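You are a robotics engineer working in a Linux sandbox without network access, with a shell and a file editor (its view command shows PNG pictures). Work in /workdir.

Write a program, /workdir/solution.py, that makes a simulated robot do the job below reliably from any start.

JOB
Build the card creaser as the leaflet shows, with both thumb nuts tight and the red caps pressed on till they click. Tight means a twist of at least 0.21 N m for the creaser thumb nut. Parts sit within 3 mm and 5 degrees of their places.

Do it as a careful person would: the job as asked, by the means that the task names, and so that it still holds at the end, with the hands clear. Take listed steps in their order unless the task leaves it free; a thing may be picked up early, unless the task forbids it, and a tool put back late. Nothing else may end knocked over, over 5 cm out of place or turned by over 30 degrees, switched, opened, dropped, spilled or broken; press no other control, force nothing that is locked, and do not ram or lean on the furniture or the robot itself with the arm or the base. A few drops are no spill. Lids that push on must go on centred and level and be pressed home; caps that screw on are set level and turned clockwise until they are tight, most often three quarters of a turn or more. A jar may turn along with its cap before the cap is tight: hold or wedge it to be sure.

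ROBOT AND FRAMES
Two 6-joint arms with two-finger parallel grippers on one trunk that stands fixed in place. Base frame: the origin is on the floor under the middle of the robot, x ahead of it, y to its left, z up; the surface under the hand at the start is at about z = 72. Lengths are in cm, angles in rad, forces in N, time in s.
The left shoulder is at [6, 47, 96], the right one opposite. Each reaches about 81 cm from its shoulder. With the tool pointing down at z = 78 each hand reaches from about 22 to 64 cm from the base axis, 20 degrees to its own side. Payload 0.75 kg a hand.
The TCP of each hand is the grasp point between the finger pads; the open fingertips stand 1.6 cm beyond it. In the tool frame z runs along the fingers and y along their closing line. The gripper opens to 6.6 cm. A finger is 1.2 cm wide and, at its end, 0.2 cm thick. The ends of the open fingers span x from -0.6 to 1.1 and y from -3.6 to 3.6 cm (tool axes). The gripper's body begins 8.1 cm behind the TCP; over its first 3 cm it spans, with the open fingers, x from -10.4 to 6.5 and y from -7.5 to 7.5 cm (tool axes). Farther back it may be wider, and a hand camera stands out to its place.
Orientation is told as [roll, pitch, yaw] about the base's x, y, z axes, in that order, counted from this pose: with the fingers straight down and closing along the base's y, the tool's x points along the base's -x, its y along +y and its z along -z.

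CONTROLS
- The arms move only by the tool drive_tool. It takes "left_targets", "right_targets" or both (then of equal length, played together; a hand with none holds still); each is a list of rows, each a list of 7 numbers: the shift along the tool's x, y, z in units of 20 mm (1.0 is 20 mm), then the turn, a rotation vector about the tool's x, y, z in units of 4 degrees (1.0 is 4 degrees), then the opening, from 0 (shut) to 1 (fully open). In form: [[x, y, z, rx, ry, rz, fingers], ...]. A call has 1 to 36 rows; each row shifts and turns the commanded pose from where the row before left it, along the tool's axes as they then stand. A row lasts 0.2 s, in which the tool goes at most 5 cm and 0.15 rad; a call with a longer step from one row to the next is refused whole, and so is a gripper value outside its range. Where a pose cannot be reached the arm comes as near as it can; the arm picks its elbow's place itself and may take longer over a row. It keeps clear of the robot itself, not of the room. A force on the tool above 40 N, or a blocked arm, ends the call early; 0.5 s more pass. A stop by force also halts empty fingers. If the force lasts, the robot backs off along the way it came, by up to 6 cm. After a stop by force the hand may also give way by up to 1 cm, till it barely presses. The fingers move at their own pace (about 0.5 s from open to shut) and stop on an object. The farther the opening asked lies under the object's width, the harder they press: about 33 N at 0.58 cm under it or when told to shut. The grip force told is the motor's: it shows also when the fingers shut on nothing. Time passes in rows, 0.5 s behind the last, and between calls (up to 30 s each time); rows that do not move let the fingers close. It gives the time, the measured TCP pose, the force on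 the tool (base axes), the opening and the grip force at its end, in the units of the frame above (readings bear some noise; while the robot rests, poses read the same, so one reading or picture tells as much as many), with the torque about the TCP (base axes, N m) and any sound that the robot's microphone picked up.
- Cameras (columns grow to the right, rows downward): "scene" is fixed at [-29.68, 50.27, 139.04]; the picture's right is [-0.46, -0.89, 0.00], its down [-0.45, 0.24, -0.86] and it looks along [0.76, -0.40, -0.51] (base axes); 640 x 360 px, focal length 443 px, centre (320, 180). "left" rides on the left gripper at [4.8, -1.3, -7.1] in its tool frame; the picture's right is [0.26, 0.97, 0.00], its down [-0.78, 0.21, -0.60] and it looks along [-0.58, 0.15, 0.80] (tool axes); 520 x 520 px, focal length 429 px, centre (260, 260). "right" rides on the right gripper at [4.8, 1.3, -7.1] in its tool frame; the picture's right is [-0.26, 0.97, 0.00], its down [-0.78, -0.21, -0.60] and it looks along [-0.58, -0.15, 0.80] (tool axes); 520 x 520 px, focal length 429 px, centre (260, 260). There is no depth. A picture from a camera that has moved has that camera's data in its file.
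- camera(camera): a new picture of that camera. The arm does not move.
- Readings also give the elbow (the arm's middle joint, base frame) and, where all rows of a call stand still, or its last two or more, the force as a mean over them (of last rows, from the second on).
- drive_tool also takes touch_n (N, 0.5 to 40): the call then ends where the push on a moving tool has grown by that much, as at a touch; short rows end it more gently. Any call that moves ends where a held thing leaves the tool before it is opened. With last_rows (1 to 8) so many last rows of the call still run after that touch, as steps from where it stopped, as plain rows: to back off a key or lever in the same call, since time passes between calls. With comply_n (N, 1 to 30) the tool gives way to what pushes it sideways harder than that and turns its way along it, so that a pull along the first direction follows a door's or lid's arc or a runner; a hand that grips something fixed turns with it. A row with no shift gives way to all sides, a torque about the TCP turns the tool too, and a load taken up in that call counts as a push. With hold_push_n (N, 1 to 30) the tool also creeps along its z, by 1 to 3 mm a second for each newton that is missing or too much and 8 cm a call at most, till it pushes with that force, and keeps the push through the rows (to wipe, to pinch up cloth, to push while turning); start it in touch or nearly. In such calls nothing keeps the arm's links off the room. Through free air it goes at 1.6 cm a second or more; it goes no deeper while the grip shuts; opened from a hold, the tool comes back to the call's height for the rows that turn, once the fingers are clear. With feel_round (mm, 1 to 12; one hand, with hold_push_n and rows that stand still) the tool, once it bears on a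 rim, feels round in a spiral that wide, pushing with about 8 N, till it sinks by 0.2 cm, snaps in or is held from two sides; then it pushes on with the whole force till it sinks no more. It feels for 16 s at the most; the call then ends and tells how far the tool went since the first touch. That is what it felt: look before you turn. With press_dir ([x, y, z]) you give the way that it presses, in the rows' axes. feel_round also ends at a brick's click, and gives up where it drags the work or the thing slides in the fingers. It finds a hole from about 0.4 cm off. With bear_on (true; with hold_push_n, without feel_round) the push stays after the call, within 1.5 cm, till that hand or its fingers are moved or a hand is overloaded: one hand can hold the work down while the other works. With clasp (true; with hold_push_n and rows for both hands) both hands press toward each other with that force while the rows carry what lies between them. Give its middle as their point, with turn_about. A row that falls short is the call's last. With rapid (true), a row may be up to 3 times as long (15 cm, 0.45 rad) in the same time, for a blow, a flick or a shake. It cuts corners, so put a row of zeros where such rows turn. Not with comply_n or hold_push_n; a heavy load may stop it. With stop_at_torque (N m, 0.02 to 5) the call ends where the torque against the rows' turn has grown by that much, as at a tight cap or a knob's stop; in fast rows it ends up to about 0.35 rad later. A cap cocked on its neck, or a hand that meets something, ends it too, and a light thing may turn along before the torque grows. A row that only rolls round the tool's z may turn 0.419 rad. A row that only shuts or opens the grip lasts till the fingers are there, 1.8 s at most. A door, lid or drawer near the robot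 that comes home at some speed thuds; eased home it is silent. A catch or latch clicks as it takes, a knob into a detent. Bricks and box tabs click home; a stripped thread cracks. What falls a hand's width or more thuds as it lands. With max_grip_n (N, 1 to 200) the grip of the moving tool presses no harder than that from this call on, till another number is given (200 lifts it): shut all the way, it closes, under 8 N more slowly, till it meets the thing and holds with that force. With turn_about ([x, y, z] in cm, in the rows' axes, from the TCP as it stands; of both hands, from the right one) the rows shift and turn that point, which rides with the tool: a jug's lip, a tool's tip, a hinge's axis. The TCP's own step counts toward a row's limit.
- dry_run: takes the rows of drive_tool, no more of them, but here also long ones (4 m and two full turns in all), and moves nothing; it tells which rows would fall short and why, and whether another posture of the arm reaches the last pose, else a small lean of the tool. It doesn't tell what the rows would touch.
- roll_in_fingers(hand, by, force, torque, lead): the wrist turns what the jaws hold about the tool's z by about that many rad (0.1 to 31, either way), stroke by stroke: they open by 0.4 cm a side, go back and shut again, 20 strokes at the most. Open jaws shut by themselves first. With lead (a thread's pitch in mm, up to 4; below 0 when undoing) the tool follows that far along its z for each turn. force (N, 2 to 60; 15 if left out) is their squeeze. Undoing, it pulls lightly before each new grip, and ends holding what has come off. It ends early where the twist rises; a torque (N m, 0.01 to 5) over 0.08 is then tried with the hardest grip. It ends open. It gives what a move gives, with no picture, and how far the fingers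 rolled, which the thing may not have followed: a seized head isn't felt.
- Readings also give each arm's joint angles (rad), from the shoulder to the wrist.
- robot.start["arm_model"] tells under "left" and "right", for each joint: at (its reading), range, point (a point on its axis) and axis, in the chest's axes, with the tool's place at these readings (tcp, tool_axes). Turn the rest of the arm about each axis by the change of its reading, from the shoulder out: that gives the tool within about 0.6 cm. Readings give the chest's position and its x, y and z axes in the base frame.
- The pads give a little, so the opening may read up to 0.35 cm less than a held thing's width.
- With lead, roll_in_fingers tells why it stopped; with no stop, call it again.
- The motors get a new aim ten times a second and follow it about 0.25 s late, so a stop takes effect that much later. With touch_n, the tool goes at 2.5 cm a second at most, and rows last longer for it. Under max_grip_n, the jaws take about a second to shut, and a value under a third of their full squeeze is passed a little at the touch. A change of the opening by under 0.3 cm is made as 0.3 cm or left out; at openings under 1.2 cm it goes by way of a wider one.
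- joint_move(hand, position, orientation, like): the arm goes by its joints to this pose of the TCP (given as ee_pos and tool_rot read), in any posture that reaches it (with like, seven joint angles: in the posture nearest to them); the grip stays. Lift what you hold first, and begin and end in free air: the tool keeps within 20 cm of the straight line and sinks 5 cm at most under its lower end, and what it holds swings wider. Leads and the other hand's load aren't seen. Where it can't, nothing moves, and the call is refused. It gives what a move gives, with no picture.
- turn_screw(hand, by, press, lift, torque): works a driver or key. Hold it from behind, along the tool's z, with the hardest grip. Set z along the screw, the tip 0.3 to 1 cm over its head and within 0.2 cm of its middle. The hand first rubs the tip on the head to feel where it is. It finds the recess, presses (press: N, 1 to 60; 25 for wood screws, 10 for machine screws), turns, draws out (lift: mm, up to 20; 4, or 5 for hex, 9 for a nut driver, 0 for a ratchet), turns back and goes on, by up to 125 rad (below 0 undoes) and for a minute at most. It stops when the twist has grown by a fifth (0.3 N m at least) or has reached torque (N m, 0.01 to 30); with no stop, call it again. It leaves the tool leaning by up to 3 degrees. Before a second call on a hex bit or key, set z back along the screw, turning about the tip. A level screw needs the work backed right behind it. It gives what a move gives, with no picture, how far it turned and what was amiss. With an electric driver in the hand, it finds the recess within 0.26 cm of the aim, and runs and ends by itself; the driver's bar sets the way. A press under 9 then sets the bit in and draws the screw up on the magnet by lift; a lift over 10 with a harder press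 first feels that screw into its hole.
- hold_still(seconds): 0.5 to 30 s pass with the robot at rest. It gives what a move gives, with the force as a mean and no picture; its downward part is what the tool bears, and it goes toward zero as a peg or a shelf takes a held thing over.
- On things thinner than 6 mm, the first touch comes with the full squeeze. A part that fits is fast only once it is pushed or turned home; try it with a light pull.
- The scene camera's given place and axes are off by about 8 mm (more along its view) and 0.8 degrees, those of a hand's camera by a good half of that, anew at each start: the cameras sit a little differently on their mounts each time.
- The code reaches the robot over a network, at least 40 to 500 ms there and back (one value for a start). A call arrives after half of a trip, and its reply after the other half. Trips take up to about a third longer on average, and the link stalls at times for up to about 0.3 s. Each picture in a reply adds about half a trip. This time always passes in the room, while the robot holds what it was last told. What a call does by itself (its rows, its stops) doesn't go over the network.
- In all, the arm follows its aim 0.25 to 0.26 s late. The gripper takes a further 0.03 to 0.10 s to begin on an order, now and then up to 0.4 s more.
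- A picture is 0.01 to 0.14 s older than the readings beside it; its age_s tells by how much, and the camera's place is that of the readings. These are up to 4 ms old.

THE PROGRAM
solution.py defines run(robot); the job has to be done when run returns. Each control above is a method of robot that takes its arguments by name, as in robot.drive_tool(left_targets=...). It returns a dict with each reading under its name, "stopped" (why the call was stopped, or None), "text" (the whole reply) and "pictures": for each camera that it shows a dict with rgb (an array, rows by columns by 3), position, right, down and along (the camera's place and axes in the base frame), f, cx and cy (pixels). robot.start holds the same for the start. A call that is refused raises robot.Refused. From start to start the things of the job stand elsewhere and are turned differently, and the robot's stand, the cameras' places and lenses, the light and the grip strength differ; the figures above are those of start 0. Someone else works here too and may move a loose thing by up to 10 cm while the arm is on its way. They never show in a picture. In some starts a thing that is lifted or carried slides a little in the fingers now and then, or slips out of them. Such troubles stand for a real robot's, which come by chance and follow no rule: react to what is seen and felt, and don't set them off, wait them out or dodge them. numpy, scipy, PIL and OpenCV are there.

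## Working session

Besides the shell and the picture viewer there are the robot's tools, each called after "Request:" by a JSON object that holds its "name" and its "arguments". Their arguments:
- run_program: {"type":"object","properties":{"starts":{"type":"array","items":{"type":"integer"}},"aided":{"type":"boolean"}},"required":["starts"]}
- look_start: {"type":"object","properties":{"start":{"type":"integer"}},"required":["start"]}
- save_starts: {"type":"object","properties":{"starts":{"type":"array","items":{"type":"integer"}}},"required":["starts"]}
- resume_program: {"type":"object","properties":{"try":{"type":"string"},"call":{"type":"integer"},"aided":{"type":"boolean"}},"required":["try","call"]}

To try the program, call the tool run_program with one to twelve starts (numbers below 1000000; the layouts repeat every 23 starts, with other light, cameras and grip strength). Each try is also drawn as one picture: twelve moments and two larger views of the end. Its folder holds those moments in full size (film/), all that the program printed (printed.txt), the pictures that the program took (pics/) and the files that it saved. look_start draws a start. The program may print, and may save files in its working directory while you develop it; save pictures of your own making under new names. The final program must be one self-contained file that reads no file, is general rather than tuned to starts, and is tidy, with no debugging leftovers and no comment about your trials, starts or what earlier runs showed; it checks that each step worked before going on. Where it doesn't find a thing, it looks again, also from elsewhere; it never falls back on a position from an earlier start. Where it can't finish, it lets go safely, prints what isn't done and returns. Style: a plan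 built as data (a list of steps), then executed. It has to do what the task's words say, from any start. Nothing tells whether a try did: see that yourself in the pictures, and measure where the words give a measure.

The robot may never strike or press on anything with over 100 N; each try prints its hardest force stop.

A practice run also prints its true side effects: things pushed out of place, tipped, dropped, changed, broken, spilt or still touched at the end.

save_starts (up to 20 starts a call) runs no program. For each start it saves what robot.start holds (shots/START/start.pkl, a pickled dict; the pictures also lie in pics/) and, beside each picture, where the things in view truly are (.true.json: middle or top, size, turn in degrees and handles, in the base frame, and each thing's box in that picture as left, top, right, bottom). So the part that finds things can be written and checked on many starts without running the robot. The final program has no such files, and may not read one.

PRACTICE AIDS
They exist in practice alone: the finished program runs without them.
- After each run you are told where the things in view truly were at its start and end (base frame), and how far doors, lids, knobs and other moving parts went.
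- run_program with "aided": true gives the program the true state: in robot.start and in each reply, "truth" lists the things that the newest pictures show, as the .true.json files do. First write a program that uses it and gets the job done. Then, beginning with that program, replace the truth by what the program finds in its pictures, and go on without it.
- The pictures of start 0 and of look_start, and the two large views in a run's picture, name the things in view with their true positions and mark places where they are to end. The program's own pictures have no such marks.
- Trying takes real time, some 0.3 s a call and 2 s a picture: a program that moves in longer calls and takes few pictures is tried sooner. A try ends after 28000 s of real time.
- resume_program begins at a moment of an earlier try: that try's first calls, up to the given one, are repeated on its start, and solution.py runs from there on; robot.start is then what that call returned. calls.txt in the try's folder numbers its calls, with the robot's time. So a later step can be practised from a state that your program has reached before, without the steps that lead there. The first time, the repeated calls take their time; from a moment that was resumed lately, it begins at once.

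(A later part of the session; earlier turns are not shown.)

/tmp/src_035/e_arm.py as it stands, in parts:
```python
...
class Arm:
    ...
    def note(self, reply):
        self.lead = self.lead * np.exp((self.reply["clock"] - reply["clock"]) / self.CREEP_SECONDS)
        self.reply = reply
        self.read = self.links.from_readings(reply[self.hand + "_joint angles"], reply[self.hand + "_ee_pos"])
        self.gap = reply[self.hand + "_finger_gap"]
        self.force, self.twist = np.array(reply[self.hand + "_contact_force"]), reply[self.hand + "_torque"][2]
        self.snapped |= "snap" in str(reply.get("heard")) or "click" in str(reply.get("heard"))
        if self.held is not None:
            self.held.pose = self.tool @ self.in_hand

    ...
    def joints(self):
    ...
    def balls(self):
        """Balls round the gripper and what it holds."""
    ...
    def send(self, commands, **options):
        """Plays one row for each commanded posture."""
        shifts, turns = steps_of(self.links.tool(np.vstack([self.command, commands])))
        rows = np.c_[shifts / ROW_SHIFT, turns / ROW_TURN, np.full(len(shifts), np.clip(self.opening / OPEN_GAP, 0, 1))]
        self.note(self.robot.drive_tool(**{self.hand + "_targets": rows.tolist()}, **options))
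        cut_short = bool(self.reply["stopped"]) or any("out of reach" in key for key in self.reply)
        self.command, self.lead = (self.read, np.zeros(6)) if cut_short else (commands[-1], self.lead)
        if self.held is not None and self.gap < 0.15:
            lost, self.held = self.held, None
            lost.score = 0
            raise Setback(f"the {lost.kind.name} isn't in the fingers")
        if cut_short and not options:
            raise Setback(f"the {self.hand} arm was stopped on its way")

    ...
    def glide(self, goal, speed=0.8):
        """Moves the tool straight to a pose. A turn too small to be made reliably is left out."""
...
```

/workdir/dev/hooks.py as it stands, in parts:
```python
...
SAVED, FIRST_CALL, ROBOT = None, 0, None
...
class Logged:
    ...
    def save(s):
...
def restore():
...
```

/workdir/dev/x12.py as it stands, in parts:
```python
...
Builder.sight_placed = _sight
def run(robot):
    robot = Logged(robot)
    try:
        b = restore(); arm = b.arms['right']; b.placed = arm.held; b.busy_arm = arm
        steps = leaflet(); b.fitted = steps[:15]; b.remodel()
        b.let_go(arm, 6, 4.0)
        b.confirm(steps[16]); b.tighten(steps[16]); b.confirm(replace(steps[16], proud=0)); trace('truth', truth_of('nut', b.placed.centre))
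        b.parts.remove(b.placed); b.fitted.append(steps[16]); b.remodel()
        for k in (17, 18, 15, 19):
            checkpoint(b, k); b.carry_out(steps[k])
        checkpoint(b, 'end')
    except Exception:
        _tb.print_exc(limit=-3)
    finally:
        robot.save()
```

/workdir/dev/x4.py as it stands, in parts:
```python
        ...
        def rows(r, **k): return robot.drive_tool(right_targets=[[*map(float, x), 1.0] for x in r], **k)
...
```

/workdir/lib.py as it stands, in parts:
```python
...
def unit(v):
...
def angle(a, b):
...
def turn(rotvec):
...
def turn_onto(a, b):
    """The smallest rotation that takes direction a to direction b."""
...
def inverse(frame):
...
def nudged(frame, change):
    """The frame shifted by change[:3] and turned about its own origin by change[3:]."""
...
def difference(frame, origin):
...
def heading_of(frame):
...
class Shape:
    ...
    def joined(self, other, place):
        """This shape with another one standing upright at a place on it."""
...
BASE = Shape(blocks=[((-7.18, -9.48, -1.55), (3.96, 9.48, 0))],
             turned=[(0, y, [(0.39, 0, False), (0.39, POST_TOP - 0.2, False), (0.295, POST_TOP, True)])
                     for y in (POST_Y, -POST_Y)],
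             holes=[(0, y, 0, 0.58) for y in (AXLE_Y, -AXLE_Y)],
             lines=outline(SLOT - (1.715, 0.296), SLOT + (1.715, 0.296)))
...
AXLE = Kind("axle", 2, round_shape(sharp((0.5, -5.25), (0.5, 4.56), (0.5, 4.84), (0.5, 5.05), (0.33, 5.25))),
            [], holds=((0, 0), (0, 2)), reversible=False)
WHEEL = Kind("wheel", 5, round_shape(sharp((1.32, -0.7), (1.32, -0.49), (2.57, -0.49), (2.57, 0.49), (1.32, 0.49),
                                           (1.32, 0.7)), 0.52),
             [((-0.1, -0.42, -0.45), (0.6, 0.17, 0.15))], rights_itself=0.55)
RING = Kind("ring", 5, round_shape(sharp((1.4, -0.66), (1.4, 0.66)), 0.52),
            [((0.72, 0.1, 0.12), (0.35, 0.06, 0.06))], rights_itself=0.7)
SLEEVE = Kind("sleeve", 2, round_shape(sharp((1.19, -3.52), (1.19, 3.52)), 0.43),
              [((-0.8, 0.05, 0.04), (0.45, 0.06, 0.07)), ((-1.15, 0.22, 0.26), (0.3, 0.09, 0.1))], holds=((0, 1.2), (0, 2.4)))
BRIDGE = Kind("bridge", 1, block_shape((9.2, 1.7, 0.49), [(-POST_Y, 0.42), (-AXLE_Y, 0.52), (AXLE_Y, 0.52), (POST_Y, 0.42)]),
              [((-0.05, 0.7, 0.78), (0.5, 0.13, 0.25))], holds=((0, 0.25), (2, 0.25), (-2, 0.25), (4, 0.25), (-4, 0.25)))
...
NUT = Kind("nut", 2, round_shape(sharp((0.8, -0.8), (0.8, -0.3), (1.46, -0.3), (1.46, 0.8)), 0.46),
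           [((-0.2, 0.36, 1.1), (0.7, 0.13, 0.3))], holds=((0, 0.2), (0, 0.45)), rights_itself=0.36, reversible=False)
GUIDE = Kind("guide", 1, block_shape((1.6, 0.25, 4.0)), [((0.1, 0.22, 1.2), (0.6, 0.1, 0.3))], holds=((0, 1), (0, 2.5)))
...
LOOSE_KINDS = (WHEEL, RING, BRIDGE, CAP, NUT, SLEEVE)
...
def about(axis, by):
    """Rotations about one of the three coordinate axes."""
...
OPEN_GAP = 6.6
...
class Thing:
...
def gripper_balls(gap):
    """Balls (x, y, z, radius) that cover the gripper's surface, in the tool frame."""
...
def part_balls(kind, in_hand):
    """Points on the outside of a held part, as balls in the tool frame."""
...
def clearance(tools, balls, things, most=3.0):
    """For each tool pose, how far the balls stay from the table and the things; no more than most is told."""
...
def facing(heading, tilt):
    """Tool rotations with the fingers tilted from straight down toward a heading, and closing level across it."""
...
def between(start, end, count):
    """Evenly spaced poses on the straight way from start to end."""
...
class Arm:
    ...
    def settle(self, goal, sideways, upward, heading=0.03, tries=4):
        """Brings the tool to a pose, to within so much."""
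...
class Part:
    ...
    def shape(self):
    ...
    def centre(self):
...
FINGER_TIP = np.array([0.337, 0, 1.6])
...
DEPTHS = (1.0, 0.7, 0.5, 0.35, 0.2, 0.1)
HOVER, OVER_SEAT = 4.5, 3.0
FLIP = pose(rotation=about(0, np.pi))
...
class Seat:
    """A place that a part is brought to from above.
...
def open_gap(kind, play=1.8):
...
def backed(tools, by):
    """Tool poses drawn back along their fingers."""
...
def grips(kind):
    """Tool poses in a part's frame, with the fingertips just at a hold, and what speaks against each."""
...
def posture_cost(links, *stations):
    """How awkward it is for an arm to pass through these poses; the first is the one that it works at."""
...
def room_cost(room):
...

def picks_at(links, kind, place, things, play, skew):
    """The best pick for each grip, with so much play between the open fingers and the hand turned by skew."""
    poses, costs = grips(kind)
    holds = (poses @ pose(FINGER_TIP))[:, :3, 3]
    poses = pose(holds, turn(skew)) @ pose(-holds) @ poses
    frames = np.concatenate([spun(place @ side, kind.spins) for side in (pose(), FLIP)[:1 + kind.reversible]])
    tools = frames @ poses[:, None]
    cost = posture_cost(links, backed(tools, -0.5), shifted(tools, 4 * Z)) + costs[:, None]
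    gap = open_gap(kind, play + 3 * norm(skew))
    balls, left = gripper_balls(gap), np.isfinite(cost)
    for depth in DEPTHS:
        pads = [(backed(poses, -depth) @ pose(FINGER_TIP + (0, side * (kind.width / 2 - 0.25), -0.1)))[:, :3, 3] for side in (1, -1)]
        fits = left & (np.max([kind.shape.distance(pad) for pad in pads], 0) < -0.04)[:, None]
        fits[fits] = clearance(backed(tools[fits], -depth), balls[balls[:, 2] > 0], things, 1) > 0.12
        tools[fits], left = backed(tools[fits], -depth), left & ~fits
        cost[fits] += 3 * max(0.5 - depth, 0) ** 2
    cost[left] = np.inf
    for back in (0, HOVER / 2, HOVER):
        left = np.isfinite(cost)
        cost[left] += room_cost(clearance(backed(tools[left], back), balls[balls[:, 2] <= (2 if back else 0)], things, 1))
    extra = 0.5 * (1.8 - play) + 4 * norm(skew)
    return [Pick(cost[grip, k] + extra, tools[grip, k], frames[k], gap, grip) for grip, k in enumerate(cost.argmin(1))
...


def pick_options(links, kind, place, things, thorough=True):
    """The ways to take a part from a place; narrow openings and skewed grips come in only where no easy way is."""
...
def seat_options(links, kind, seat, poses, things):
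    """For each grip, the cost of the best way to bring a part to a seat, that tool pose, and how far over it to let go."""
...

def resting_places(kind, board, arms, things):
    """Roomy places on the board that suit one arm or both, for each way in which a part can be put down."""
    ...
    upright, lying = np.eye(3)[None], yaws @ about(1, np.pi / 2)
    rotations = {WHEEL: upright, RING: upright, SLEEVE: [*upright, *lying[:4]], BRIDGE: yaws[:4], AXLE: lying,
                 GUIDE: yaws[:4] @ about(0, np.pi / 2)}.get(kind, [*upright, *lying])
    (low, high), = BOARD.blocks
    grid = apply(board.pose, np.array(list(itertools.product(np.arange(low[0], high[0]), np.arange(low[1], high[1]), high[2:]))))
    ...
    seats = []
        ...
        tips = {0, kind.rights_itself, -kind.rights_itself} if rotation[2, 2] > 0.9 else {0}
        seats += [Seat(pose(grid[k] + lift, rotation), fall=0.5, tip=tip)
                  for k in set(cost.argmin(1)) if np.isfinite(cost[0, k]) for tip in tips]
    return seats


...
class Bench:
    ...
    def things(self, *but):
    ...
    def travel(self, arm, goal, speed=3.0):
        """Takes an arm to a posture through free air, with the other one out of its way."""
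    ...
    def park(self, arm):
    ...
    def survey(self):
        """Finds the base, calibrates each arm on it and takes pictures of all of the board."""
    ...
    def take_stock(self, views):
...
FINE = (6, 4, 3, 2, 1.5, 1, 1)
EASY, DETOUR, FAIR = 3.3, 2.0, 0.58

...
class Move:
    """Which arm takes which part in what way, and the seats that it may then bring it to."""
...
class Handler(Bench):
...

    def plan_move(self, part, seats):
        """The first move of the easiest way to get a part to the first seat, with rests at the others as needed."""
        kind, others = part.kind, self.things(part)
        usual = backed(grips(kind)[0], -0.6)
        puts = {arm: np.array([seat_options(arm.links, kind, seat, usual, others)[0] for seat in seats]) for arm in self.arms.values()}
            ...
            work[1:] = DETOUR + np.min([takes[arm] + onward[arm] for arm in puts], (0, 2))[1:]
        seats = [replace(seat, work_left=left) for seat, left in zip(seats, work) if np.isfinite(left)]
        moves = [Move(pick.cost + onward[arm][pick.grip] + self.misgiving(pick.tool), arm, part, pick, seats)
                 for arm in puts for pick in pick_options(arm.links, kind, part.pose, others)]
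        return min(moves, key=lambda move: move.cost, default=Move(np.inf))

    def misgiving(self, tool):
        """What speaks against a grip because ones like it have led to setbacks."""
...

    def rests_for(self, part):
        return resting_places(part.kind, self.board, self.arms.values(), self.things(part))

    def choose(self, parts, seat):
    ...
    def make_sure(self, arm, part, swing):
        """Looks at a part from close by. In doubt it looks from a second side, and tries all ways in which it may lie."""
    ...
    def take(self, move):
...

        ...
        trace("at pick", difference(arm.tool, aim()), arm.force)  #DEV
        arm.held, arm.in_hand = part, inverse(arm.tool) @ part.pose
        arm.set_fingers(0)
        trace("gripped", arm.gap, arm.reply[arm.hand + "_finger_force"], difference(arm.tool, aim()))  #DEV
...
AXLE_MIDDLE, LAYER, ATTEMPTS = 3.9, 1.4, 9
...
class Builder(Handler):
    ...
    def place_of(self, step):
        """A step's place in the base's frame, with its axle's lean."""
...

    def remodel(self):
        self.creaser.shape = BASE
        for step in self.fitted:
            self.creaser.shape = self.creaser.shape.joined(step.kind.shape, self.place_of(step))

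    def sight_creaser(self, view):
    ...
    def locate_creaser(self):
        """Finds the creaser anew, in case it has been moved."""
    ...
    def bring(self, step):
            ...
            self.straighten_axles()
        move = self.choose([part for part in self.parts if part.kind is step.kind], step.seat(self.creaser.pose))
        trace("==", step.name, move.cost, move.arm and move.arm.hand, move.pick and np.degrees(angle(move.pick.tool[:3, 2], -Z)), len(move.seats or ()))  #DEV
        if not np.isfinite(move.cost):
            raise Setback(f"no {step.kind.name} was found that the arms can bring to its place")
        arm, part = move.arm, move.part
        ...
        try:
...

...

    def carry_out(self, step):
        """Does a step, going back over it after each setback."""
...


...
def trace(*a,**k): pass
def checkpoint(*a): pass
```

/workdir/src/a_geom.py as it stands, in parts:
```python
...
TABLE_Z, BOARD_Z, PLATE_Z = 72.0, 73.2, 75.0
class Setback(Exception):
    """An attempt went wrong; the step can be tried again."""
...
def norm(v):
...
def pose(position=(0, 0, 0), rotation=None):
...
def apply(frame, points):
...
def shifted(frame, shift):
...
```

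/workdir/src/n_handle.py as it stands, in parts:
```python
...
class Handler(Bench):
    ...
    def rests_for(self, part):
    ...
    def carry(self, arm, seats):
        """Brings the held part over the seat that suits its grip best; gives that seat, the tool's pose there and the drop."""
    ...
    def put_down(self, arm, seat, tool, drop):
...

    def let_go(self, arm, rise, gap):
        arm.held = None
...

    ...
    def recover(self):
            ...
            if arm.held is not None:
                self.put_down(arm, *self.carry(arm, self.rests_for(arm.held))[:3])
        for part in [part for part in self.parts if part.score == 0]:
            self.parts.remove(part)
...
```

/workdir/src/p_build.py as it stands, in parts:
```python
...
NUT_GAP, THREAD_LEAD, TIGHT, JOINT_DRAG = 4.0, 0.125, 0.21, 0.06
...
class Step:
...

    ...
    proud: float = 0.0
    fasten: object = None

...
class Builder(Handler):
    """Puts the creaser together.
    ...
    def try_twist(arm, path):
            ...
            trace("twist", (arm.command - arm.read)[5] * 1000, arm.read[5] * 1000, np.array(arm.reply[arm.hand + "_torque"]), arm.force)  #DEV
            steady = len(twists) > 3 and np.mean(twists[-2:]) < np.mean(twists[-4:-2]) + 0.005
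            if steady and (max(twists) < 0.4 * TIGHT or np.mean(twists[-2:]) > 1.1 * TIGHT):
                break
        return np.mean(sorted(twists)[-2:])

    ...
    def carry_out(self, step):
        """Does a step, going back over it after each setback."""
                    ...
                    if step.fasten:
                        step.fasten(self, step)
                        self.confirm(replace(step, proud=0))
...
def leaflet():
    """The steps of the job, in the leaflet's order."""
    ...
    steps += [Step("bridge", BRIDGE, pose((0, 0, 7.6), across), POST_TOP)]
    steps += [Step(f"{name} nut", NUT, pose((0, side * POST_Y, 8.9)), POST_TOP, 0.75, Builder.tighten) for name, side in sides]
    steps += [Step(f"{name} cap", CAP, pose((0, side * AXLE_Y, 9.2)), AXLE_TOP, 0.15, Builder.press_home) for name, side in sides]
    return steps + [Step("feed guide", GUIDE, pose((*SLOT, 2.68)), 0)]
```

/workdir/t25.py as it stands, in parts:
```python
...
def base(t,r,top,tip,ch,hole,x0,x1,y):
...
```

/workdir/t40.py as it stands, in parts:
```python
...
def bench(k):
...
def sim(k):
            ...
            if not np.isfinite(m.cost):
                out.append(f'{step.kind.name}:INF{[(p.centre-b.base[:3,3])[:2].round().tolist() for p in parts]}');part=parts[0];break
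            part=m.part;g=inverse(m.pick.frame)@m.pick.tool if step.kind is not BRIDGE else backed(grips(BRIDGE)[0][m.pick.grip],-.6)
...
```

```bash
cd /workdir && python3 - <<'EOF'
def sub(f,a,b):
    s=open(f).read(); assert s.count(a)==1,(f,a,s.count(a)); open(f,'w').write(s.replace(a,b))
p='src/p_build.py'
sub(p,'    fasten: object = None','    fasten: str = None')
sub(p,'step.fasten(self, step)','getattr(self, step.fasten)(step)')
sub(p,'Builder.tighten)','"tighten")')
sub(p,'Builder.press_home)','"press_home")')
sub(p,'''            steady = len(twists) > 3 and np.mean(twists[-2:]) < np.mean(twists[-4:-2]) + 0.005
            if steady and (max(twists) < 0.4 * TIGHT or np.mean(twists[-2:]) > 1.1 * TIGHT):
                break
''','''            latest = np.mean(twists[-2:]) if len(twists) > 1 else 0
            steady = len(twists) > 3 and latest < np.mean(twists[-4:-2]) + 0.005
            if latest > 1.45 * TIGHT or steady and not 0.4 * TIGHT < latest < 1.1 * TIGHT:
                break
''')
open(p,'a').write('''

def run(robot):
    steps, builder = leaflet(), Builder(robot)
    try:
        builder.take_stock(builder.survey())
        for step in steps:
            checkpoint(builder, len(builder.fitted))  #DEV
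            builder.carry_out(step)
        print("The creaser is built.")
    except Setback as setback:
        print(f"Stopped because {setback}. Not done:", ", ".join(step.name for step in steps[len(builder.fitted):]))
    builder.withdraw()
''')
sub('src/e_arm.py','''        self.note(self.robot.drive_tool(**{self.hand + "_targets": rows.tolist()}, **options))
''','''        try:
            self.note(self.robot.drive_tool(**{self.hand + "_targets": rows.tolist()}, **options))
        except self.robot.Refused as refusal:
            raise Setback(f"the robot refused a move ({refusal})") from refusal
''')
n='src/n_handle.py'
sub(n,'''    def let_go(self, arm, rise, gap):''','''    def get_rid_of(self, arm):
        """Lays the held part on a free spot of the board: squarely if that can be done, else just as it is held."""
        part, seats = arm.held, self.rests_for(arm.held)
        try:
            return self.put_down(arm, *self.carry(arm, seats)[:3])
        except Setback:
            if arm.held is None:
                return
        headings, leans = (a.ravel() for a in np.meshgrid(np.radians(np.arange(0, 360, 30)), np.radians([0, 20, 40])))
        rotations = facing(headings, leans)
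        depths = (arm.balls[:, 3] - (arm.balls[:, :3] @ np.swapaxes(rotations, 1, 2))[..., 2]).max(1)
        tools = np.concatenate([pose(np.c_[seat.pose[:2, 3] - (rotations @ arm.in_hand[:3, 3])[:, :2], BOARD_Z + 0.3 + depths], rotations)
                                for seat in seats])
        cost = posture_cost(arm.links, tools, shifted(tools, HOVER * Z)) + room_cost(clearance(tools, arm.balls, self.things(part), 1))
        self.travel(arm, arm.links.joints(shifted(tools[cost.argmin()], HOVER * Z)), 2.0)
        arm.glide(tools[cost.argmin()])
        part.score = 0
        self.let_go(arm, HOVER, open_gap(part.kind))

    def let_go(self, arm, rise, gap):''')
sub(n,'''                self.put_down(arm, *self.carry(arm, self.rests_for(arm.held))[:3])
        for part''','''                self.get_rid_of(arm)
        for part''')
open(n,'a').write('''
    def withdraw(self):
        """Lays down whatever is still held, and takes both hands clear of the work."""
        for arm in self.arms.values():
            arm.touching = False
            try:
                if arm.held is not None:
                    self.get_rid_of(arm)
                arm.opening = OPEN_GAP
                self.park(arm)
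            except Setback as setback:
                print(f"The {arm.hand} hand isn't back in its place because {setback}.")
''')
sub('src/e_arm.py','''        self.force, self.twist =''','''        self.force, self.twist =''')
EOF
cat > dev/x5.py <<'EOF'
_run = run
def run(robot):
    robot = Logged(robot)
    try:
        if not SAVED: return _run(robot)
        b = restore(); steps = leaflet(); b.fitted = steps[:len(b.fitted)]
        for step in steps[len(b.fitted):STOP]:
            checkpoint(b, len(b.fitted))
            b.carry_out(step)
        checkpoint(b, len(b.fitted)); b.withdraw()
    except Setback as e:
        print('setback', e)
    except Exception:
        _tb.print_exc(limit=-3); trace(_tb.format_exc())
    finally:
        robot.save()
STOP = 99
EOF
python3 build.py dev x5 && python3 -c "import solution" && sleep 420; cat plan1.txt
```

```text
0 72s ring[-5, 14]:1.3+1.8 ring[-14, 35]:0.5+2.2 wheel[-8, 25]:0.0+4.2>rest ring[16, 28]:0.6+3.2>rest wheel[3, 35]:1.1+2.1 ring:INF[[7.0, 3.0]] bridge:INF[[18.0, -5.0]] nut[-14, -30]:1.4+1.6 stroke:1.6/95 nut[-14, -13]:1.1+3.7>rest
1 49s ring[-1, 26]:0.5+2.4 ring[18, 7]:1.2+3.6>rest wheel[17, 20]:0.8+3.0 sleeve[8, -43]:1.4+1.5 nut[-14, 11]:1.5+5.6>restL nut[-7, 23]:1.5+1.7
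2 35s wheel[1, 38]:0.8+2.4 ring[19, 12]:4.8+3.2>rest
3 30s sleeve[16, -13]:0.9+2.6 bridge:INF[[16.0, 2.0]] nut[12, -6]:3.5+0.5
4 44s ring[18, 4]:0.5+3.2>rest wheel[18, 20]:0.9+1.6 cap:INF[[20.0, -8.0]]
5 38s axle[11, -18]:1.4+3.9 axle[11, -24]:0.9+2.1 ring[17, 2]:4.0+3.4 bridge[11, -1]:4.8+2.2 stroke:2.4/100 cap[-2, -28]:0.3+3.2>rest guide:INF[[11.0, -31.0]]
6 39s ring[13, 4]:1.2+1.6 ring[-10, 27]:1.5+1.1 wheel[5, 39]:0.2+2.7 ring[15, 20]:1.4+2.5 wheel[-6, 37]:0.1+2.7>rest ring[12, 13]:1.6+3.3>rest wheel[1, 24]:1.0+1.7
7 27s 
8 78s ring[-5, 37]:0.1+4.8>rest ring[9, 21]:0.7+2.2 wheel[-7, 28]:0.9+3.0 ring[-14, 22]:0.2+3.9>rest wheel[1, 25]:0.8+2.2 ring[-14, 10]:0.0+4.2>rest sleeve[-11, -32]:0.1+2.4>rest sleeve[-10, -41]:1.4+1.6 bridge[17, -6]:3.9+1.6 stroke:1.7/90 nut[17, -25]:3.5+0.1 stroke:0.7/135
9 32s sleeve[21, -2]:1.9+2.9 stroke:1.2/170
10 29s ring[-2, 19]:0.5+2.0 bridge[17, 0]:3.3+2.2
11 56s wheel[0, 37]:0.0+2.9>rest ring[19, -5]:0.5+3.4>rest wheel[-12, 36]:1.3+1.7 ring[16, 24]:0.8+3.2>rest wheel[9, 27]:0.2+2.7>rest sleeve[14, -42]:1.4+3.5>rest nut[-15, 3]:0.1+5.1>restL nut[0, -17]:1.5+1.4
12 36s ring[17, 33]:1.3+3.7>rest wheel[18, 18]:0.6+2.8>rest
13 57s ring[2, 30]:0.1+3.3>rest ring[5, 24]:0.1+3.3>rest wheel[3, 37]:0.0+3.0>rest ring[17, 24]:1.3+2.7 wheel[-7, 34]:0.0+3.0>rest ring[18, 34]:1.1+3.8>rest wheel[11, 13]:1.4+1.8 bridge[17, -3]:3.1+0.4
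14 36s ring[18, 15]:0.8+3.8>rest
15 79s ring[-4, 39]:0.2+3.6>rest ring[15, 30]:0.6+3.3>rest wheel[1, 33]:0.0+3.0>rest ring[14, 20]:1.0+3.3>rest wheel[-7, 33]:0.0+3.0>rest ring[14, 15]:1.7+3.3>rest wheel[5, 25]:0.1+2.8>rest
16 53s ring[-14, 0]:0.3+3.3>rest sleeve[2, -43]:1.8+1.6 nut[-12, -31]:0.4+2.7>rest nut[18, -35]:0.8+3.0 guide:INF[[10.0, -31.0]]
17 35s ring[-14, 16]:0.4+2.1 ring[18, 17]:2.0+3.4>rest wheel[18, 29]:0.7+2.8>rest
18 67s ring[-14, 3]:0.4+3.3>rest ring[18, 21]:0.6+3.2>rest ring[18, 16]:2.8+3.7>rest nut[18, -16]:0.4+3.2>rest
```

```bash
cd /workdir && cat > t44.py <<'EOF'
from t40 import *
np.set_printoptions(precision=1,suppress=True,linewidth=200)
def upto(k,n):
    b=bench(k);steps=leaflet()
    for step in steps[:n]:
        b.parts.remove([p for p in b.parts if p.kind is step.kind][0]);b.creaser.shape=b.creaser.shape.joined(step.kind.shape,step.place)
    return b,steps[n]
def tilts(kind):
    g=grips(kind)[0];return np.degrees(np.arctan2(g[:,0,2],-g[:,2,2])).round().astype(int)
def why(k,n,which=None):
    b,step=upto(k,n);kind=step.kind;T=tilts(kind)
    for part in [p for p in (which or b.parts) if p.kind is kind]:
        print(k,kind.name,part.centre,'axis',part.axis,'x',part.pose[:3,0])
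        for h,a in b.arms.items():
            print(' ',h,'picks',sorted({(int(T[p.grip]),round(float(p.cost),1)) for p in pick_options(a.links,kind,part.pose,b.things(part))})[:12])
            c=seat_options(a.links,kind,step.seat(b.base),backed(grips(kind)[0],-.6),b.things(part))[0]
            print(' ',h,'seats',sorted({(int(t),round(float(x),1)) for t,x in zip(T,c) if np.isfinite(x)})[:12])
    return b
if __name__=='__main__':
    why(5,19);why(16,19);why(4,17);why(0,14);why(3,14)
EOF
python3 t44.py; tail -4 plan1.txt
```

```text
5 guide [ 61.9 -22.6  78. ] axis [0. 0. 1.] x [ 1.  0. -0.]
  left picks []
  left seats [(-60, 4.6), (-50, 3.1), (-40, 1.6), (-30, 0.4), (-20, 0.3), (-10, 0.2), (0, 0.2), (10, 0.1), (20, 0.2), (30, 0.4), (40, 1.6), (50, 3.1)]
  right picks [(-140, 1.3), (-130, 2.0), (-50, 1.9), (-50, 2.1), (-40, 1.2), (-40, 1.5), (-30, 0.8), (-30, 1.1), (-20, 0.6), (-20, 0.9), (-10, 0.9), (-10, 1.3)]
  right seats []
16 guide [ 45.9 -19.1  77.9] axis [-0.  0.  1.] x [ 1. -0.  0.]
  left picks []
  left seats [(-30, 0.5), (-20, 0.3), (-10, 0.2), (0, 0.0), (0, 0.1), (10, 0.1), (20, 0.2), (30, 0.5), (40, 1.7), (40, 1.8)]
  right picks [(-140, 1.4), (-130, 2.2), (-60, 3.4), (-50, 1.8), (-50, 2.0), (-40, 1.2), (-40, 1.5), (-30, 0.8), (-30, 1.1), (-20, 0.4), (-20, 0.7), (-10, 0.3)]
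  right seats []
4 cap [55.5 -6.1 72.9] axis [ 0.  0. -1.] x [ 1. -0.  0.]
  left picks []
  left seats [(-60, 6.0), (-60, 6.5), (-50, 2.9), (-50, 3.1), (-40, 1.5), (-40, 1.7), (-30, 0.4), (-30, 0.6), (-20, 0.2), (-20, 0.3), (-10, 0.0), (-10, 0.1)]
  right picks [(-140, 1.4), (-140, 2.3)]
  right seats [(-60, 5.3), (-50, 2.9), (-50, 3.2), (-40, 1.6), (-40, 1.8), (-30, 0.4), (-30, 0.6), (-20, 0.3), (-20, 0.4), (-10, 0.3), (-10, 0.4), (10, 0.1)]
4 cap [ 29.3 -31.7  74. ] axis [-0.  0.  1.] x [1. 0. 0.]
  left picks []
  left seats [(-60, 6.0), (-60, 6.5), (-50, 2.9), (-50, 3.1), (-40, 1.5), (-40, 1.7), (-30, 0.4), (-30, 0.6), (-20, 0.2), (-20, 0.3), (-10, 0.0), (-10, 0.1)]
  right picks [(-40, 0.9), (-40, 1.1), (-30, 0.6), (-30, 0.9), (-20, 0.4), (-20, 0.7), (-10, 0.3), (-10, 0.6), (0, 0.2), (0, 0.4), (10, 0.2), (10, 0.5)]
  right seats [(-60, 5.3), (-50, 2.9), (-50, 3.2), (-40, 1.6), (-40, 1.8), (-30, 0.4), (-30, 0.6), (-20, 0.3), (-20, 0.4), (-10, 0.3), (-10, 0.4), (10, 0.1)]
0 bridge [ 63.2 -13.   73.3] axis [0.4 0.  0.9] x [-0.1  1.   0. ]
  left picks []
  left seats [(-60, 5.1), (-50, 3.3), (-50, 3.7), (-40, 2.1), (-40, 2.2), (-30, 1.0), (30, 1.0), (40, 2.1), (50, 3.7)]
  right picks []
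  right seats [(-60, 4.5), (-60, 4.6), (-60, 5.0), (-50, 3.0), (-50, 3.1), (-50, 3.3), (-40, 1.6), (-40, 1.8), (-40, 2.2), (-30, 0.4), (-30, 0.5), (-30, 0.7)]
3 bridge [62.4  3.3 73.6] axis [ 0. -0.  1.] x [-1.  -0.2  0. ]
  left picks []
  left seats [(-60, 5.0), (-50, 3.3), (-50, 3.8), (-40, 1.6), (-40, 1.9), (-40, 2.2), (-30, 0.5), (-30, 0.7), (-30, 0.9), (-20, 0.7), (-20, 0.8), (-10, 0.6)]
  right picks []
  right seats [(-60, 4.6), (-60, 5.0), (-50, 3.0), (-50, 3.3), (-40, 1.6), (-40, 1.8), (-40, 2.2), (-30, 0.4), (-30, 0.5), (-30, 0.7), (-30, 2.0), (-20, 0.3)]
15 79s ring[-4, 39]:0.2+3.6>rest ring[15, 30]:0.6+3.3>rest wheel[1, 33]:0.0+3.0>rest ring[14, 20]:1.0+3.3>rest wheel[-7, 33]:0.0+3.0>rest ring[14, 15]:1.7+3.3>rest wheel[5, 25]:0.1+2.8>rest
16 53s ring[-14, 0]:0.3+3.3>rest sleeve[2, -43]:1.8+1.6 nut[-12, -31]:0.4+2.7>rest nut[18, -35]:0.8+3.0 guide:INF[[10.0, -31.0]]
17 35s ring[-14, 16]:0.4+2.1 ring[18, 17]:2.0+3.4>rest wheel[18, 29]:0.7+2.8>rest
18 67s ring[-14, 3]:0.4+3.3>rest ring[18, 21]:0.6+3.2>rest ring[18, 16]:2.8+3.7>rest nut[18, -16]:0.4+3.2>rest
```

```bash
cd /workdir && cat > t45.py <<'EOF'
from t44 import *
BRIDGE.holds=tuple((x,.25) for x in (0,2,-2,4,-4,6,-6,7.5,-7.5));grips.cache_clear()
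g=grips(BRIDGE)[0];T=tilts(BRIDGE);H=(g@pose(FINGER_TIP))[:,0,3]
for k,n in ((0,0),(0,14),(3,0),(3,14),(5,14),(8,14)):
    b,_=upto(k,n);part=[p for p in b.parts if p.kind is BRIDGE][0];out=[]
    for h,a in b.arms.items():
        for roll in (0,.2,-.2,.4,-.4,.6,-.6):
            for yaw in (0,.2,-.2,.4,-.4,.6,-.6):
                out+=[(round(float(p.cost),1),h[0],int(abs(H[p.grip])),int(T[p.grip]),roll,yaw) for p in picks_at(a.links,BRIDGE,part.pose,b.things(part),0.9,np.array([roll,0,yaw]))]
    best={}
    for o in sorted(out): best.setdefault(o[2],o)
    print(k,n,part.centre,part.pose[:3,0],list(best.values()),flush=True)
EOF
timeout 570 python3 t45.py; tail -4 plan1.txt
```

```text
0 0 [ 63.2 -13.   73.3] [-0.1  1.   0. ] []
0 14 [ 63.2 -13.   73.3] [-0.1  1.   0. ] [(6.2, 'r', 4, 40, -0.2, -0.6), (6.5, 'r', 6, 40, -0.2, -0.6)]
3 0 [62.4  3.3 73.6] [-1.  -0.2  0. ] []
3 14 [62.4  3.3 73.6] [-1.  -0.2  0. ] []
5 14 [61.8  7.5 73.7] [-0.  1.  0.] [(4.5, 'l', 6, -40, 0, 0.2), (4.8, 'l', 4, -40, 0, 0.2), (5.0, 'l', 7, -40, 0, 0.2)]
8 14 [68.  -9.3 73.6] [-1.  -0.1  0.1] [(4.0, 'r', 2, 50, 0, 0.2), (4.6, 'r', 4, 40, 0, 0.4), (4.9, 'r', 6, 30, 0.2, 0.2), (5.5, 'r', 7, 30, 0, 0.4)]
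19 86s ring[10, 15]:0.3+3.8>rest ring[-15, 14]:0.3+3.3>rest ring[18, 29]:0.7+3.2>rest ring[18, 9]:2.8+3.5>rest stroke:1.1/85
20 58s ring[1, 26]:0.7+3.0 ring:INF[[15.0, 4.0]] sleeve[15, -42]:1.9+1.5 bridge[17, -6]:3.6+0.4 stroke:1.2/170 cap[-3, -44]:1.0+4.4>rest
21 37s ring[8, 22]:0.5+2.0 ring[7, 3]:2.3+2.0 sleeve[22, -34]:0.6+5.5>restL sleeve[-7, -18]:1.6+1.5
22 30s wheel[18, 7]:1.0+2.7>rest
```

```bash
cd /workdir && cat > t46.py <<'EOF'
from t44 import *
np.set_printoptions(precision=2)
b,_=upto(3,0);part=[p for p in b.parts if p.kind is BRIDGE][0]
print(b.base[:3,3],[(p.kind.name,p.centre[:2].round()) for p in b.parts if norm(p.centre-part.centre)<16])
for h,a in b.arms.items():
  for hx in (-6,-3,0,3):
    c=apply(part.pose,np.array([hx,0,.25]));r=c-a.links.shoulder;h0=np.arctan2(r[1],r[0]);out=[]
    for dh in (-15,0,15):
      for lean in (30,40,50,60):
        t=(pose(c,facing(h0+np.radians(dh),np.radians(lean)))@pose(-FINGER_TIP))[None]
        pc=posture_cost(a.links,t,shifted(t,4*Z))[0]
        if np.isfinite(pc):
            rooms=[(clearance(t,gripper_balls(6.0),[x],1)[0],getattr(getattr(x,'kind',0),'name',None) or b.fixed.index(x)) for x in b.things(part)]
            rm,who=min(rooms,key=lambda x:x[0]);out.append(f'{np.degrees(h0)+dh:.0f}/{lean}:{pc:.1f},{rm:.1f}@{who}')
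    print(h,c[:2],' '.join(out))
EOF
python3 t46.py
```

```text
[46.48  1.22 75.  ] [('wheel', array([63., 16.])), ('bridge', array([62.,  3.])), ('nut', array([58., -4.])), ('sleeve', array([ 62., -11.]))]
left [68.25  4.52] 
left [65.31  3.92] 
left [62.37  3.32] -53/50:2.3,0.3@0 -53/60:4.1,-0.8@0 -38/40:1.8,0.4@0 -23/50:2.3,-1.1@1 -23/60:4.1,-1.3@1
left [59.43  2.72] -55/40:1.2,0.4@0 -55/50:2.3,0.2@1 -40/40:1.3,0.1@1 -25/40:1.2,0.1@1 -25/50:2.3,-0.7@1
right [68.25  4.52] 
right [65.31  3.92] 
right [62.37  3.32] 
right [59.43  2.72] 
```

```bash
cd /workdir && python3 - <<'EOF'
def sub(f,a,b):
    s=open(f).read(); assert s.count(a)==1,(f,a,s.count(a)); open(f,'w').write(s.replace(a,b))
i='src/i_plan.py'
sub(i,'''    rotations = {WHEEL: upright, RING: upright, SLEEVE: [*upright, *lying[:4]], BRIDGE: yaws[:4], AXLE: lying,
                 GUIDE: yaws[:4] @ about(0, np.pi / 2)}.get(kind, [*upright, *lying])
''','''    rotations = {WHEEL: upright, RING: upright, SLEEVE: [*upright, *lying[:4]], BRIDGE: yaws[:4], AXLE: lying,
                 GUIDE: [*yaws[:4], *lying[:4]]}.get(kind, [*upright, FLIP[:3, :3], *lying])
''')
sub(i,'''        seats += [Seat(pose(grid[k] + lift, rotation), fall=0.5, tip=tip)
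''','''        seats += [Seat(pose(grid[k] + lift, rotation), fall=0.5 * (kind is not GUIDE), tip=tip)
''')
sub(i,'''def resting_places(''','''def shoves(part, floor):
    """Level pushes on a part: a point beside it at the fingertips' height, the way, and the pose it's likely to end in."""
    corners = apply(part.pose, part.shape.corners) - part.centre
    spread = np.mean((corners[:, :2] ** 2).sum(1)) / 3
    for heading in heading_of(part.pose) + np.radians(np.arange(0, 360, 90 if part.shape.blocks else 45)):
        way, across = turn(heading * Z).T[:2]
        depth, width = (-corners @ way).max(), (corners @ across).max()
        for offset, length in itertools.product(np.array([0, 0.35, -0.35, 0.7, -0.7] if width > 3 else [0]) * width, (3.5, 7)):
            moved = length / (1 + offset ** 2 / spread)
            start = part.centre + offset * across - (depth + SHOVE_RUN_UP) * way
            start[2] = floor(start + np.outer(np.arange(length + SHOVE_RUN_UP), way)).max() + 0.25
            yield start, (length + SHOVE_RUN_UP - 0.4) * way, nudged(part.pose, np.r_[moved * way, 0, 0, -moved * offset / spread])


def best_shove_pose(links, start, way, part, things):
    """The cost and the tool's pose for a push from a point with the side of the shut fingers."""
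    reach = start - links.shoulder
    headings, leans = (a.ravel() for a in np.meshgrid(np.arctan2(reach[1], reach[0]) + np.radians(np.arange(-60, 61, 15)),
                                                      np.radians(np.arange(0, 51, 10))))
    tools = pose(start + 0.5 * np.sin(leans)[:, None] * Z, facing(headings, leans)) @ pose(-FINGER_TIP)
    cost = posture_cost(links, tools, shifted(tools, way), shifted(tools, HOVER * Z), shifted(tools, way + HOVER * Z))
    cost[tools[:, :3, 2] @ unit(way) < -0.45] = np.inf
    for shift, obstacles in ((0, things + [part]), (way / 2, things), (way, things)):
        left = np.isfinite(cost)
        cost[left] += room_cost(clearance(shifted(tools[left], shift), gripper_balls(0), obstacles, 1)) / 3
    return cost.min(), tools[cost.argmin()]


def resting_places(''')
sub(i,'HOVER, OVER_SEAT = 4.5, 3.0','HOVER, OVER_SEAT, SHOVE_RUN_UP = 4.5, 3.0, 1.6')
n='src/n_handle.py'
sub(n,'EASY, DETOUR, FAIR = 3.3, 2.0, 0.58','EASY, AWKWARD, DETOUR, FAIR = 3.3, 3.0, 2.0, 0.58')
sub(n,'''    def plan_move(self, part, seats):
        """The first move of the easiest way to get a part to the first seat, with rests at the others as needed."""
        kind, others = part.kind, self.things(part)
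''','''    def plan_move(self, part, seats, later=()):
        """The first move of the easiest way to get a part to the first seat, with rests at the others as needed.

        later are things that will have grown by the time of the next move; with them the first move ends at a rest.
        """
        kind, others, first = part.kind, self.things(part) + list(later), int(bool(later))
''')
sub(n,'''        seats = [replace(seat, work_left=left) for seat, left in zip(seats, work) if np.isfinite(left)]
        moves = [Move(pick.cost + onward[arm][pick.grip] + self.misgiving(pick.tool), arm, part, pick, seats)
                 for arm in puts for pick in pick_options(arm.links, kind, part.pose, others)]
''','''        onward = {arm: (costs + work[:, None])[first:].min(0, initial=np.inf) for arm, costs in puts.items()}
        seats = [replace(seat, work_left=left) for seat, left in zip(seats[first:], work[first:]) if np.isfinite(left)]
        moves = [Move(pick.cost + onward[arm][pick.grip] + self.misgiving(pick.tool), arm, part, pick, seats)
                 for arm in puts for pick in pick_options(arm.links, kind, part.pose, self.things(part))]
''')
sub(n,'''    def rests_for(self, part):
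        return resting_places(part.kind, self.board, self.arms.values(), self.things(part))
''','''    def rests_for(self, part, later=()):
        return resting_places(part.kind, self.board, self.arms.values(), self.things(part) + list(later))

    def pick_cost(self, kind, place, things, thorough=True):
        return min([pick.cost for arm in self.arms.values() for pick in pick_options(arm.links, kind, place, things, thorough)],
                   default=np.inf)

    def plan_shove(self, part):
        """The best push that leaves a part easier to take: the cost, the arm, the tool's pose, its way and the part's likely pose."""
        others, options = self.things(part), [(np.inf,)]
        balls, loose = part_balls(part.kind, pose()), self.things(part, self.board)
        for start, way, place in shoves(part, functools.partial(floor_under, self.ground)):
            if clearance(shifted(between(part.pose, place, 4)[1:], 0.8 * Z), balls, loose, 1).min() > 0.4:
                pushes = [(*best_shove_pose(arm.links, start, way, part, others), arm) for arm in self.arms.values()]
                cost, tool, arm = min(pushes, key=lambda push: push[0])
                if np.isfinite(cost):
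                    cost = 0.4 * cost + min(self.pick_cost(part.kind, place, others), 9) + self.misgiving(tool)
                    options.append((cost, arm, tool, way, place))
        return min(options, key=lambda option: option[0])

    def shove(self, part, than):
        """Pushes a part to where it is easier to take, if that costs less than so much; tells whether it did."""
        cost, *push = self.plan_shove(part)
        trace("shove", part.kind.name, cost, than)  #DEV
        if cost >= than:
            return False
        arm, tool, way, place = push
        seen = part.centre
        self.tried.append(tool)
        arm.opening = OPEN_GAP
        self.make_sure(arm, part, 0)
        if norm(part.centre - seen) < 1:
            tool, arm.opening = shifted(tool, part.centre - seen), 0
            self.travel(arm, arm.links.joints(shifted(tool, HOVER * Z)), 2.0)
            arm.glide(shifted(tool, 0.6 * Z))
            arm.settle(tool, 0.3, 0.08)
            part.pose, part.score = place, 0
            arm.glide(shifted(tool, way), 0.35)
            trace("shoved", difference(arm.tool, shifted(tool, way)), arm.force)  #DEV
            arm.glide(shifted(tool, way - 0.6 * unit(way) + HOVER * Z))
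        return True
''')
sub(n,'''        arm.held, arm.in_hand = part, inverse(arm.tool) @ part.pose
''','''        arm.held, arm.in_hand = part, squared_up(inverse(arm.tool) @ part.pose)
''')
sub(i,'''def picks_at(''','''def squared_up(in_hand):
    """A part's pose in the tool frame once the closing fingers have turned its sides flat against their pads."""
    return pose(FINGER_TIP, turn_onto(in_hand[:3, 1], Y)) @ pose(-FINGER_TIP) @ in_hand


def picks_at(''')
p='src/p_build.py'
sub(p,'''        move = self.choose([part for part in self.parts if part.kind is step.kind], step.seat(self.creaser.pose))
        trace("==", step.name, move.cost, move.arm and move.arm.hand, move.pick and np.degrees(angle(move.pick.tool[:3, 2], -Z)), len(move.seats or ()))  #DEV
        if not np.isfinite(move.cost):
            raise''','''        parts = [part for part in self.parts if part.kind is step.kind]
        move = self.choose(parts, step.seat(self.creaser.pose))
        trace("==", step.name, move.cost, move.arm and move.arm.hand, move.pick and np.degrees(angle(move.pick.tool[:3, 2], -Z)), len(move.seats or ()))  #DEV
        if move.cost > 12 and any(self.shove(part, move.cost) for part in parts):
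            return
        if not np.isfinite(move.cost):
            raise''')
sub(p,'''    def carry_out(self, step):''','''    def make_way(self, steps):
        """Moves the parts that lie too awkwardly, or would once the creaser has grown, to better places."""
        for kind in LOOSE_KINDS:
            last = max(k for k, step in enumerate(steps) if step.kind is kind)
            later, self.tried = [Thing(self.shape_with(steps[:last]), self.creaser.pose)], []
            for _ in range(ATTEMPTS // 2):
                try:
                    self.recover()
                    if not any(self.ease(part, steps[last].seat(self.creaser.pose), later) for part in self.parts if part.kind is kind):
                        break
                except Setback as setback:
                    trace("setback", setback)  #DEV
                    self.locate_creaser()

    def ease(self, part, seat, later):
        """Carries or pushes a part to where it will be easier to take, if that is worth it; tells whether it did."""
        cost = self.pick_cost(part.kind, part.pose, self.things(part) + later)
        if cost < AWKWARD:
            return False
        move = self.plan_move(part, [seat, *self.rests_for(part, later)], later)
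        now = move.pick.cost if np.isfinite(move.cost) else np.inf
        trace("== ease", part.kind.name, cost, now, move.cost)  #DEV
        if now > AWKWARD and self.shove(part, min(now, cost) - 1):
            return True
        if now < cost - 0.8:
            self.take(move)
            self.put_down(move.arm, *self.carry(move.arm, move.seats)[:3])
        return now < cost - 0.8

    def carry_out(self, step):''')
sub(p,'''    def remodel(self):
        self.creaser.shape = BASE
        for step in self.fitted:
            self.creaser.shape = self.creaser.shape.joined(step.kind.shape, self.place_of(step))
''','''    def shape_with(self, steps):
        return functools.reduce(lambda shape, step: shape.joined(step.kind.shape, self.place_of(step)), steps, BASE)

    def remodel(self):
        self.creaser.shape = self.shape_with(self.fitted)
''')
sub(p,'''        builder.take_stock(builder.survey())
''','''        builder.take_stock(builder.survey())
        checkpoint(builder, "stock")  #DEV
        builder.make_way(steps)
''')
EOF
python3 build.py && cat > t47.py <<'EOF'
"""offline: make_way decisions + whole plan with ideal execution"""
from t40 import *
import lib
class Sim(Builder):
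    def recover(s):
        for p in s.parts: p.score=1
    def take(s,m): s.m=m;m.part.pose=m.pick.frame
    def carry(s,arm,seats):
        m=s.m;g=squared_up(inverse(m.pick.tool)@m.pick.frame)
        o=[(seat_options(arm.links,m.part.kind,q,inverse(g)[None],s.things(m.part))[0][0]+q.work_left,q) for q in seats];c,q=min(o,key=lambda o:o[0]);s.c=c
        return q,None,None
    def put_down(s,arm,seat,*a):
        m=s.m;s.out.append(f'{m.part.kind.name}{(m.part.centre-s.base[:3,3])[:2].round().astype(int).tolist()}:{m.pick.cost:.1f}+{s.c:.1f}>{(seat.pose-s.base)[:2,3].round().astype(int).tolist()}'+('L' if seat.pose[2,2]<.5 else ''));m.part.pose=seat.pose
    def shove(s,part,than):
        cost,*push=s.plan_shove(part)
        s.out.append(f'SHOVE {part.kind.name}{(part.centre-s.base[:3,3])[:2].round().astype(int).tolist()} {cost:.1f}<{than:.1f}'+(f' {push[0].hand} {push[2][:2].round(1)} turn {np.degrees(difference(push[3],part.pose)[5]):.0f}' if push else ''))
        if cost<than: part.pose=push[3]
        return cost<than
def sim(k):
    b=bench(k);b.__class__=Sim;b.out=[];b.fitted=[];b.leans={1:0*X,-1:0*X};t=time.time();steps=leaflet()
    b.make_way(steps);b.out.append(f'| {time.time()-t:.0f}s')
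    for step in steps if FULL else ():
        for tr in range(5):
            parts=[p for p in b.parts if p.kind is step.kind];m=b.choose(parts,step.seat(b.base));part=parts[0]
            if not np.isfinite(m.cost): b.out.append(f'{step.kind.name}:INF');break
            part=m.part;b.take(m);q=b.carry(m.arm,m.seats)[0]
            if q.entry:
                if m.cost>3.3 or not np.isfinite(b.c): b.out.append(f'{step.kind.name}:{m.pick.cost:.1f}+{b.c:.1f}')
                break
            n=len(b.out);b.put_down(m.arm,q)
            if step.kind in(RING,WHEEL) and m.pick.cost<2: del b.out[n:]
        b.parts.remove(part);b.fitted.append(step);b.remodel()
    return f'{k} '+' '.join(b.out)
FULL='full' in sys.argv
if __name__=='__main__':
    with Pool(2) as p:
        for r in p.imap(sim,[int(a) for a in sys.argv[1:] if a!='full'] or range(23)): print(r,flush=True)
EOF
export OMP_NUM_THREADS=1; timeout 560 python3 t47.py full 0 3 4 5 16 20 8
```

```text
0 ring[7, 3]:2.0+2.6>[-11, 8] SHOVE bridge[18, -5] 5.0<inf right [-4.7 -0.4] turn -16 SHOVE bridge[15, -5] 4.1<3.2 right [ 4.6 -0.9] turn -18 | 23s ring:1.1+2.5 bridge:5.3+0.4 nut[-14, -13]:1.1+3.7>[-6, -20]
3 SHOVE bridge[16, 2] inf<inf nut[12, -6]:0.9+2.5>[-10, -2] | 18s bridge:INF
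4 | 4s cap[20, -8]:1.4+13.1>[-7, -17]L cap[-7, -17]:1.3+8.0>[-7, -17]L cap[-7, -17]:0.2+3.8>[-7, -17]
5 SHOVE ring[17, 2] inf<3.0 SHOVE bridge[11, -1] 7.6<3.3 left [ 0.1 -4.7] turn 0 | 12s axle:1.4+3.9 ring:4.0+3.4 bridge:4.8+1.9 cap[-2, -28]:0.3+3.2>[-11, -8] guide[11, -31]:0.1+2.3>[-11, -8]
16 | 4s sleeve:1.8+1.6 nut[-12, -31]:0.4+2.7>[-8, -16] nut:0.8+3.0 guide[10, -31]:0.0+2.1>[-8, -16]
20 SHOVE ring[15, 4] inf<2.8 ring[15, 4]:3.8+3.3>[-10, 5] SHOVE bridge[17, -6] 5.6<2.0 right [0.8 4.6] turn -18 | 13s sleeve:1.9+1.5 bridge:3.6+0.4 cap[-3, -44]:1.0+4.4>[-7, -23]
8 SHOVE bridge[17, -6] inf<3.0 SHOVE nut[17, -25] inf<inf | 16s wheel:0.9+3.0 sleeve[-11, -32]:0.1+2.4>[-11, 3] bridge:3.9+1.6 nut:3.5+0.1
```

```bash
cd /workdir && cat > t48.py <<'EOF'
from t47 import *
np.set_printoptions(precision=1,suppress=True)
for k in (3,0,5):
    b=bench(k);part=[p for p in b.parts if p.kind is BRIDGE][0]
    if k==3: b.parts=[p for p in b.parts if not(p.kind is NUT)]
    steps=leaflet();b.leans={1:0*X,-1:0*X};later=[Thing(b.shape_with(steps[:14]),b.base)]
    balls,loose=part_balls(BRIDGE,pose()),b.things(part,b.board)
    for start,way,place in shoves(part,functools.partial(floor_under,b.ground)):
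        c,h=min((best_shove_pose(a.links,start,way,part,b.things(part))[0],h) for h,a in b.arms.items())
        if np.isfinite(c):
            room=clearance(shifted(between(part.pose,place,4)[1:],0.8*Z),balls,loose,1).min()
            print(k,h[0],start,way[:2],f'push {c:.1f} room {room:.1f} turn {np.degrees(difference(place,part.pose)[5]):.0f} now {b.pick_cost(BRIDGE,place,b.things(part)):.1f}')
EOF
timeout 560 python3 t48.py
```

```text
3 l [58.5  5.9 73.5] [ 0.9 -4.6] push 3.0 room 1.0 turn 16 now 4.9
0 r [ 66.8 -15.9  73.5] [-4.7 -0.4] push 2.0 room 0.7 turn -16 now 4.2
0 r [ 59.9 -13.3  73.5] [4.7 0.4] push 1.6 room 0.7 turn 0 now inf
0 r [ 59.6 -10.   73.5] [4.7 0.4] push 1.8 room 0.7 turn -16 now inf
0 r [ 60.1 -16.5  73.5] [4.7 0.4] push 1.6 room 0.7 turn 16 now inf
0 r [59.3 -6.8 73.5] [4.7 0.4] push 2.2 room 0.7 turn -18 now inf
5 l [61.6 18.3 73.5] [ 0.1 -4.7] push 2.0 room 1.0 turn 0 now 6.8
5 l [61.6 18.3 73.5] [ 0.2 -8.2] push 1.7 room -1.2 turn 0 now inf
```

```bash
cd /workdir && sed -i 's/unit(way) < -0.45\]/unit(way) < -0.72]/' src/i_plan.py && python3 build.py && sed -i 's/for k in (3,0,5)/for k in (3,0,5,8)/' t48.py && timeout 560 python3 t48.py | grep -v inf
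```

```text
3 l [58.5  5.9 73.5] [ 0.9 -4.6] push 3.0 room 1.0 turn 16 now 4.9
0 r [ 66.8 -15.9  73.5] [-4.7 -0.4] push 1.6 room 0.7 turn -16 now 4.2
5 l [61.6 18.3 73.5] [ 0.1 -4.7] push 2.0 room 1.0 turn 0 now 6.8
```

```bash
cd /workdir && python3 - <<'EOF'
def sub(f,a,b):
    s=open(f).read(); assert s.count(a)==1,(f,a,s.count(a)); open(f,'w').write(s.replace(a,b))
n='src/n_handle.py'
sub(n,'''        balls, loose = part_balls(part.kind, pose()), self.things(part, self.board)
''','''        balls = part_balls(part.kind, pose())
''')
sub(n,'''            if clearance(shifted(between(part.pose, place, 4)[1:], 0.8 * Z), balls, loose, 1).min() > 0.4:
                pushes''','''            sweep = shifted(between(part.pose, place, 4)[1:], 0.8 * Z)
            if clearance(sweep, balls, self.things(self.board, *self.parts), 1).min() > 0.4:
                pushes''')
sub(n,'''                    cost = 0.4 * cost + min(self.pick_cost(part.kind, place, others), 9) + self.misgiving(tool)
''','''                    crowded = clearance(sweep, balls, self.things(part, self.board), 1).min() < 0.4
                    cost = 0.4 * cost + min(self.pick_cost(part.kind, place, others), 9) + 3 * crowded + self.misgiving(tool)
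''')
p='src/p_build.py'
sub(p,'''        if move.cost > 12 and any(self.shove(part, move.cost) for part in parts):
''','''        hardship = move.pick.cost + self.misgiving(move.pick.tool) if np.isfinite(move.cost) else np.inf
        if hardship > 2 * AWKWARD and any(self.shove(part, hardship - 1) for part in parts):
''')
sub(p,'''        for kind in LOOSE_KINDS:
            last''','''        for kind in sorted(LOOSE_KINDS, key=lambda kind: norm(kind.shape.half)):
            last''')
sub(p,'''        if now > AWKWARD and self.shove(part, min(now, cost) - 1):''','''        if now > AWKWARD and self.shove(part, min(now, cost, np.inf if part.kind is BRIDGE else 9) - 1):''')
EOF
python3 build.py; export OMP_NUM_THREADS=1; timeout 560 python3 t47.py full 0 3; python3 build.py dev x5 && python3 -c "import solution"
```

```text
0 ring[7, 3]:2.0+2.6>[-11, 8] SHOVE bridge[18, -5] 4.8<inf right [-4.7 -0.4] turn -16 SHOVE bridge[15, -5] 4.1<3.2 right [ 4.6 -0.9] turn -18 | 28s ring:1.1+2.5 bridge:5.3+0.4 nut[-14, -13]:1.1+3.7>[-6, -20]
3 nut[12, -6]:0.9+2.5>[-10, -2] SHOVE bridge[16, 2] 6.0<inf left [ 0.9 -4.6] turn 16 SHOVE bridge[16, 0] 10.0<3.9 right [-2.2  4.2] turn -18 bridge[16, 0]:4.9+4.5>[-6, -22] | 23s
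```

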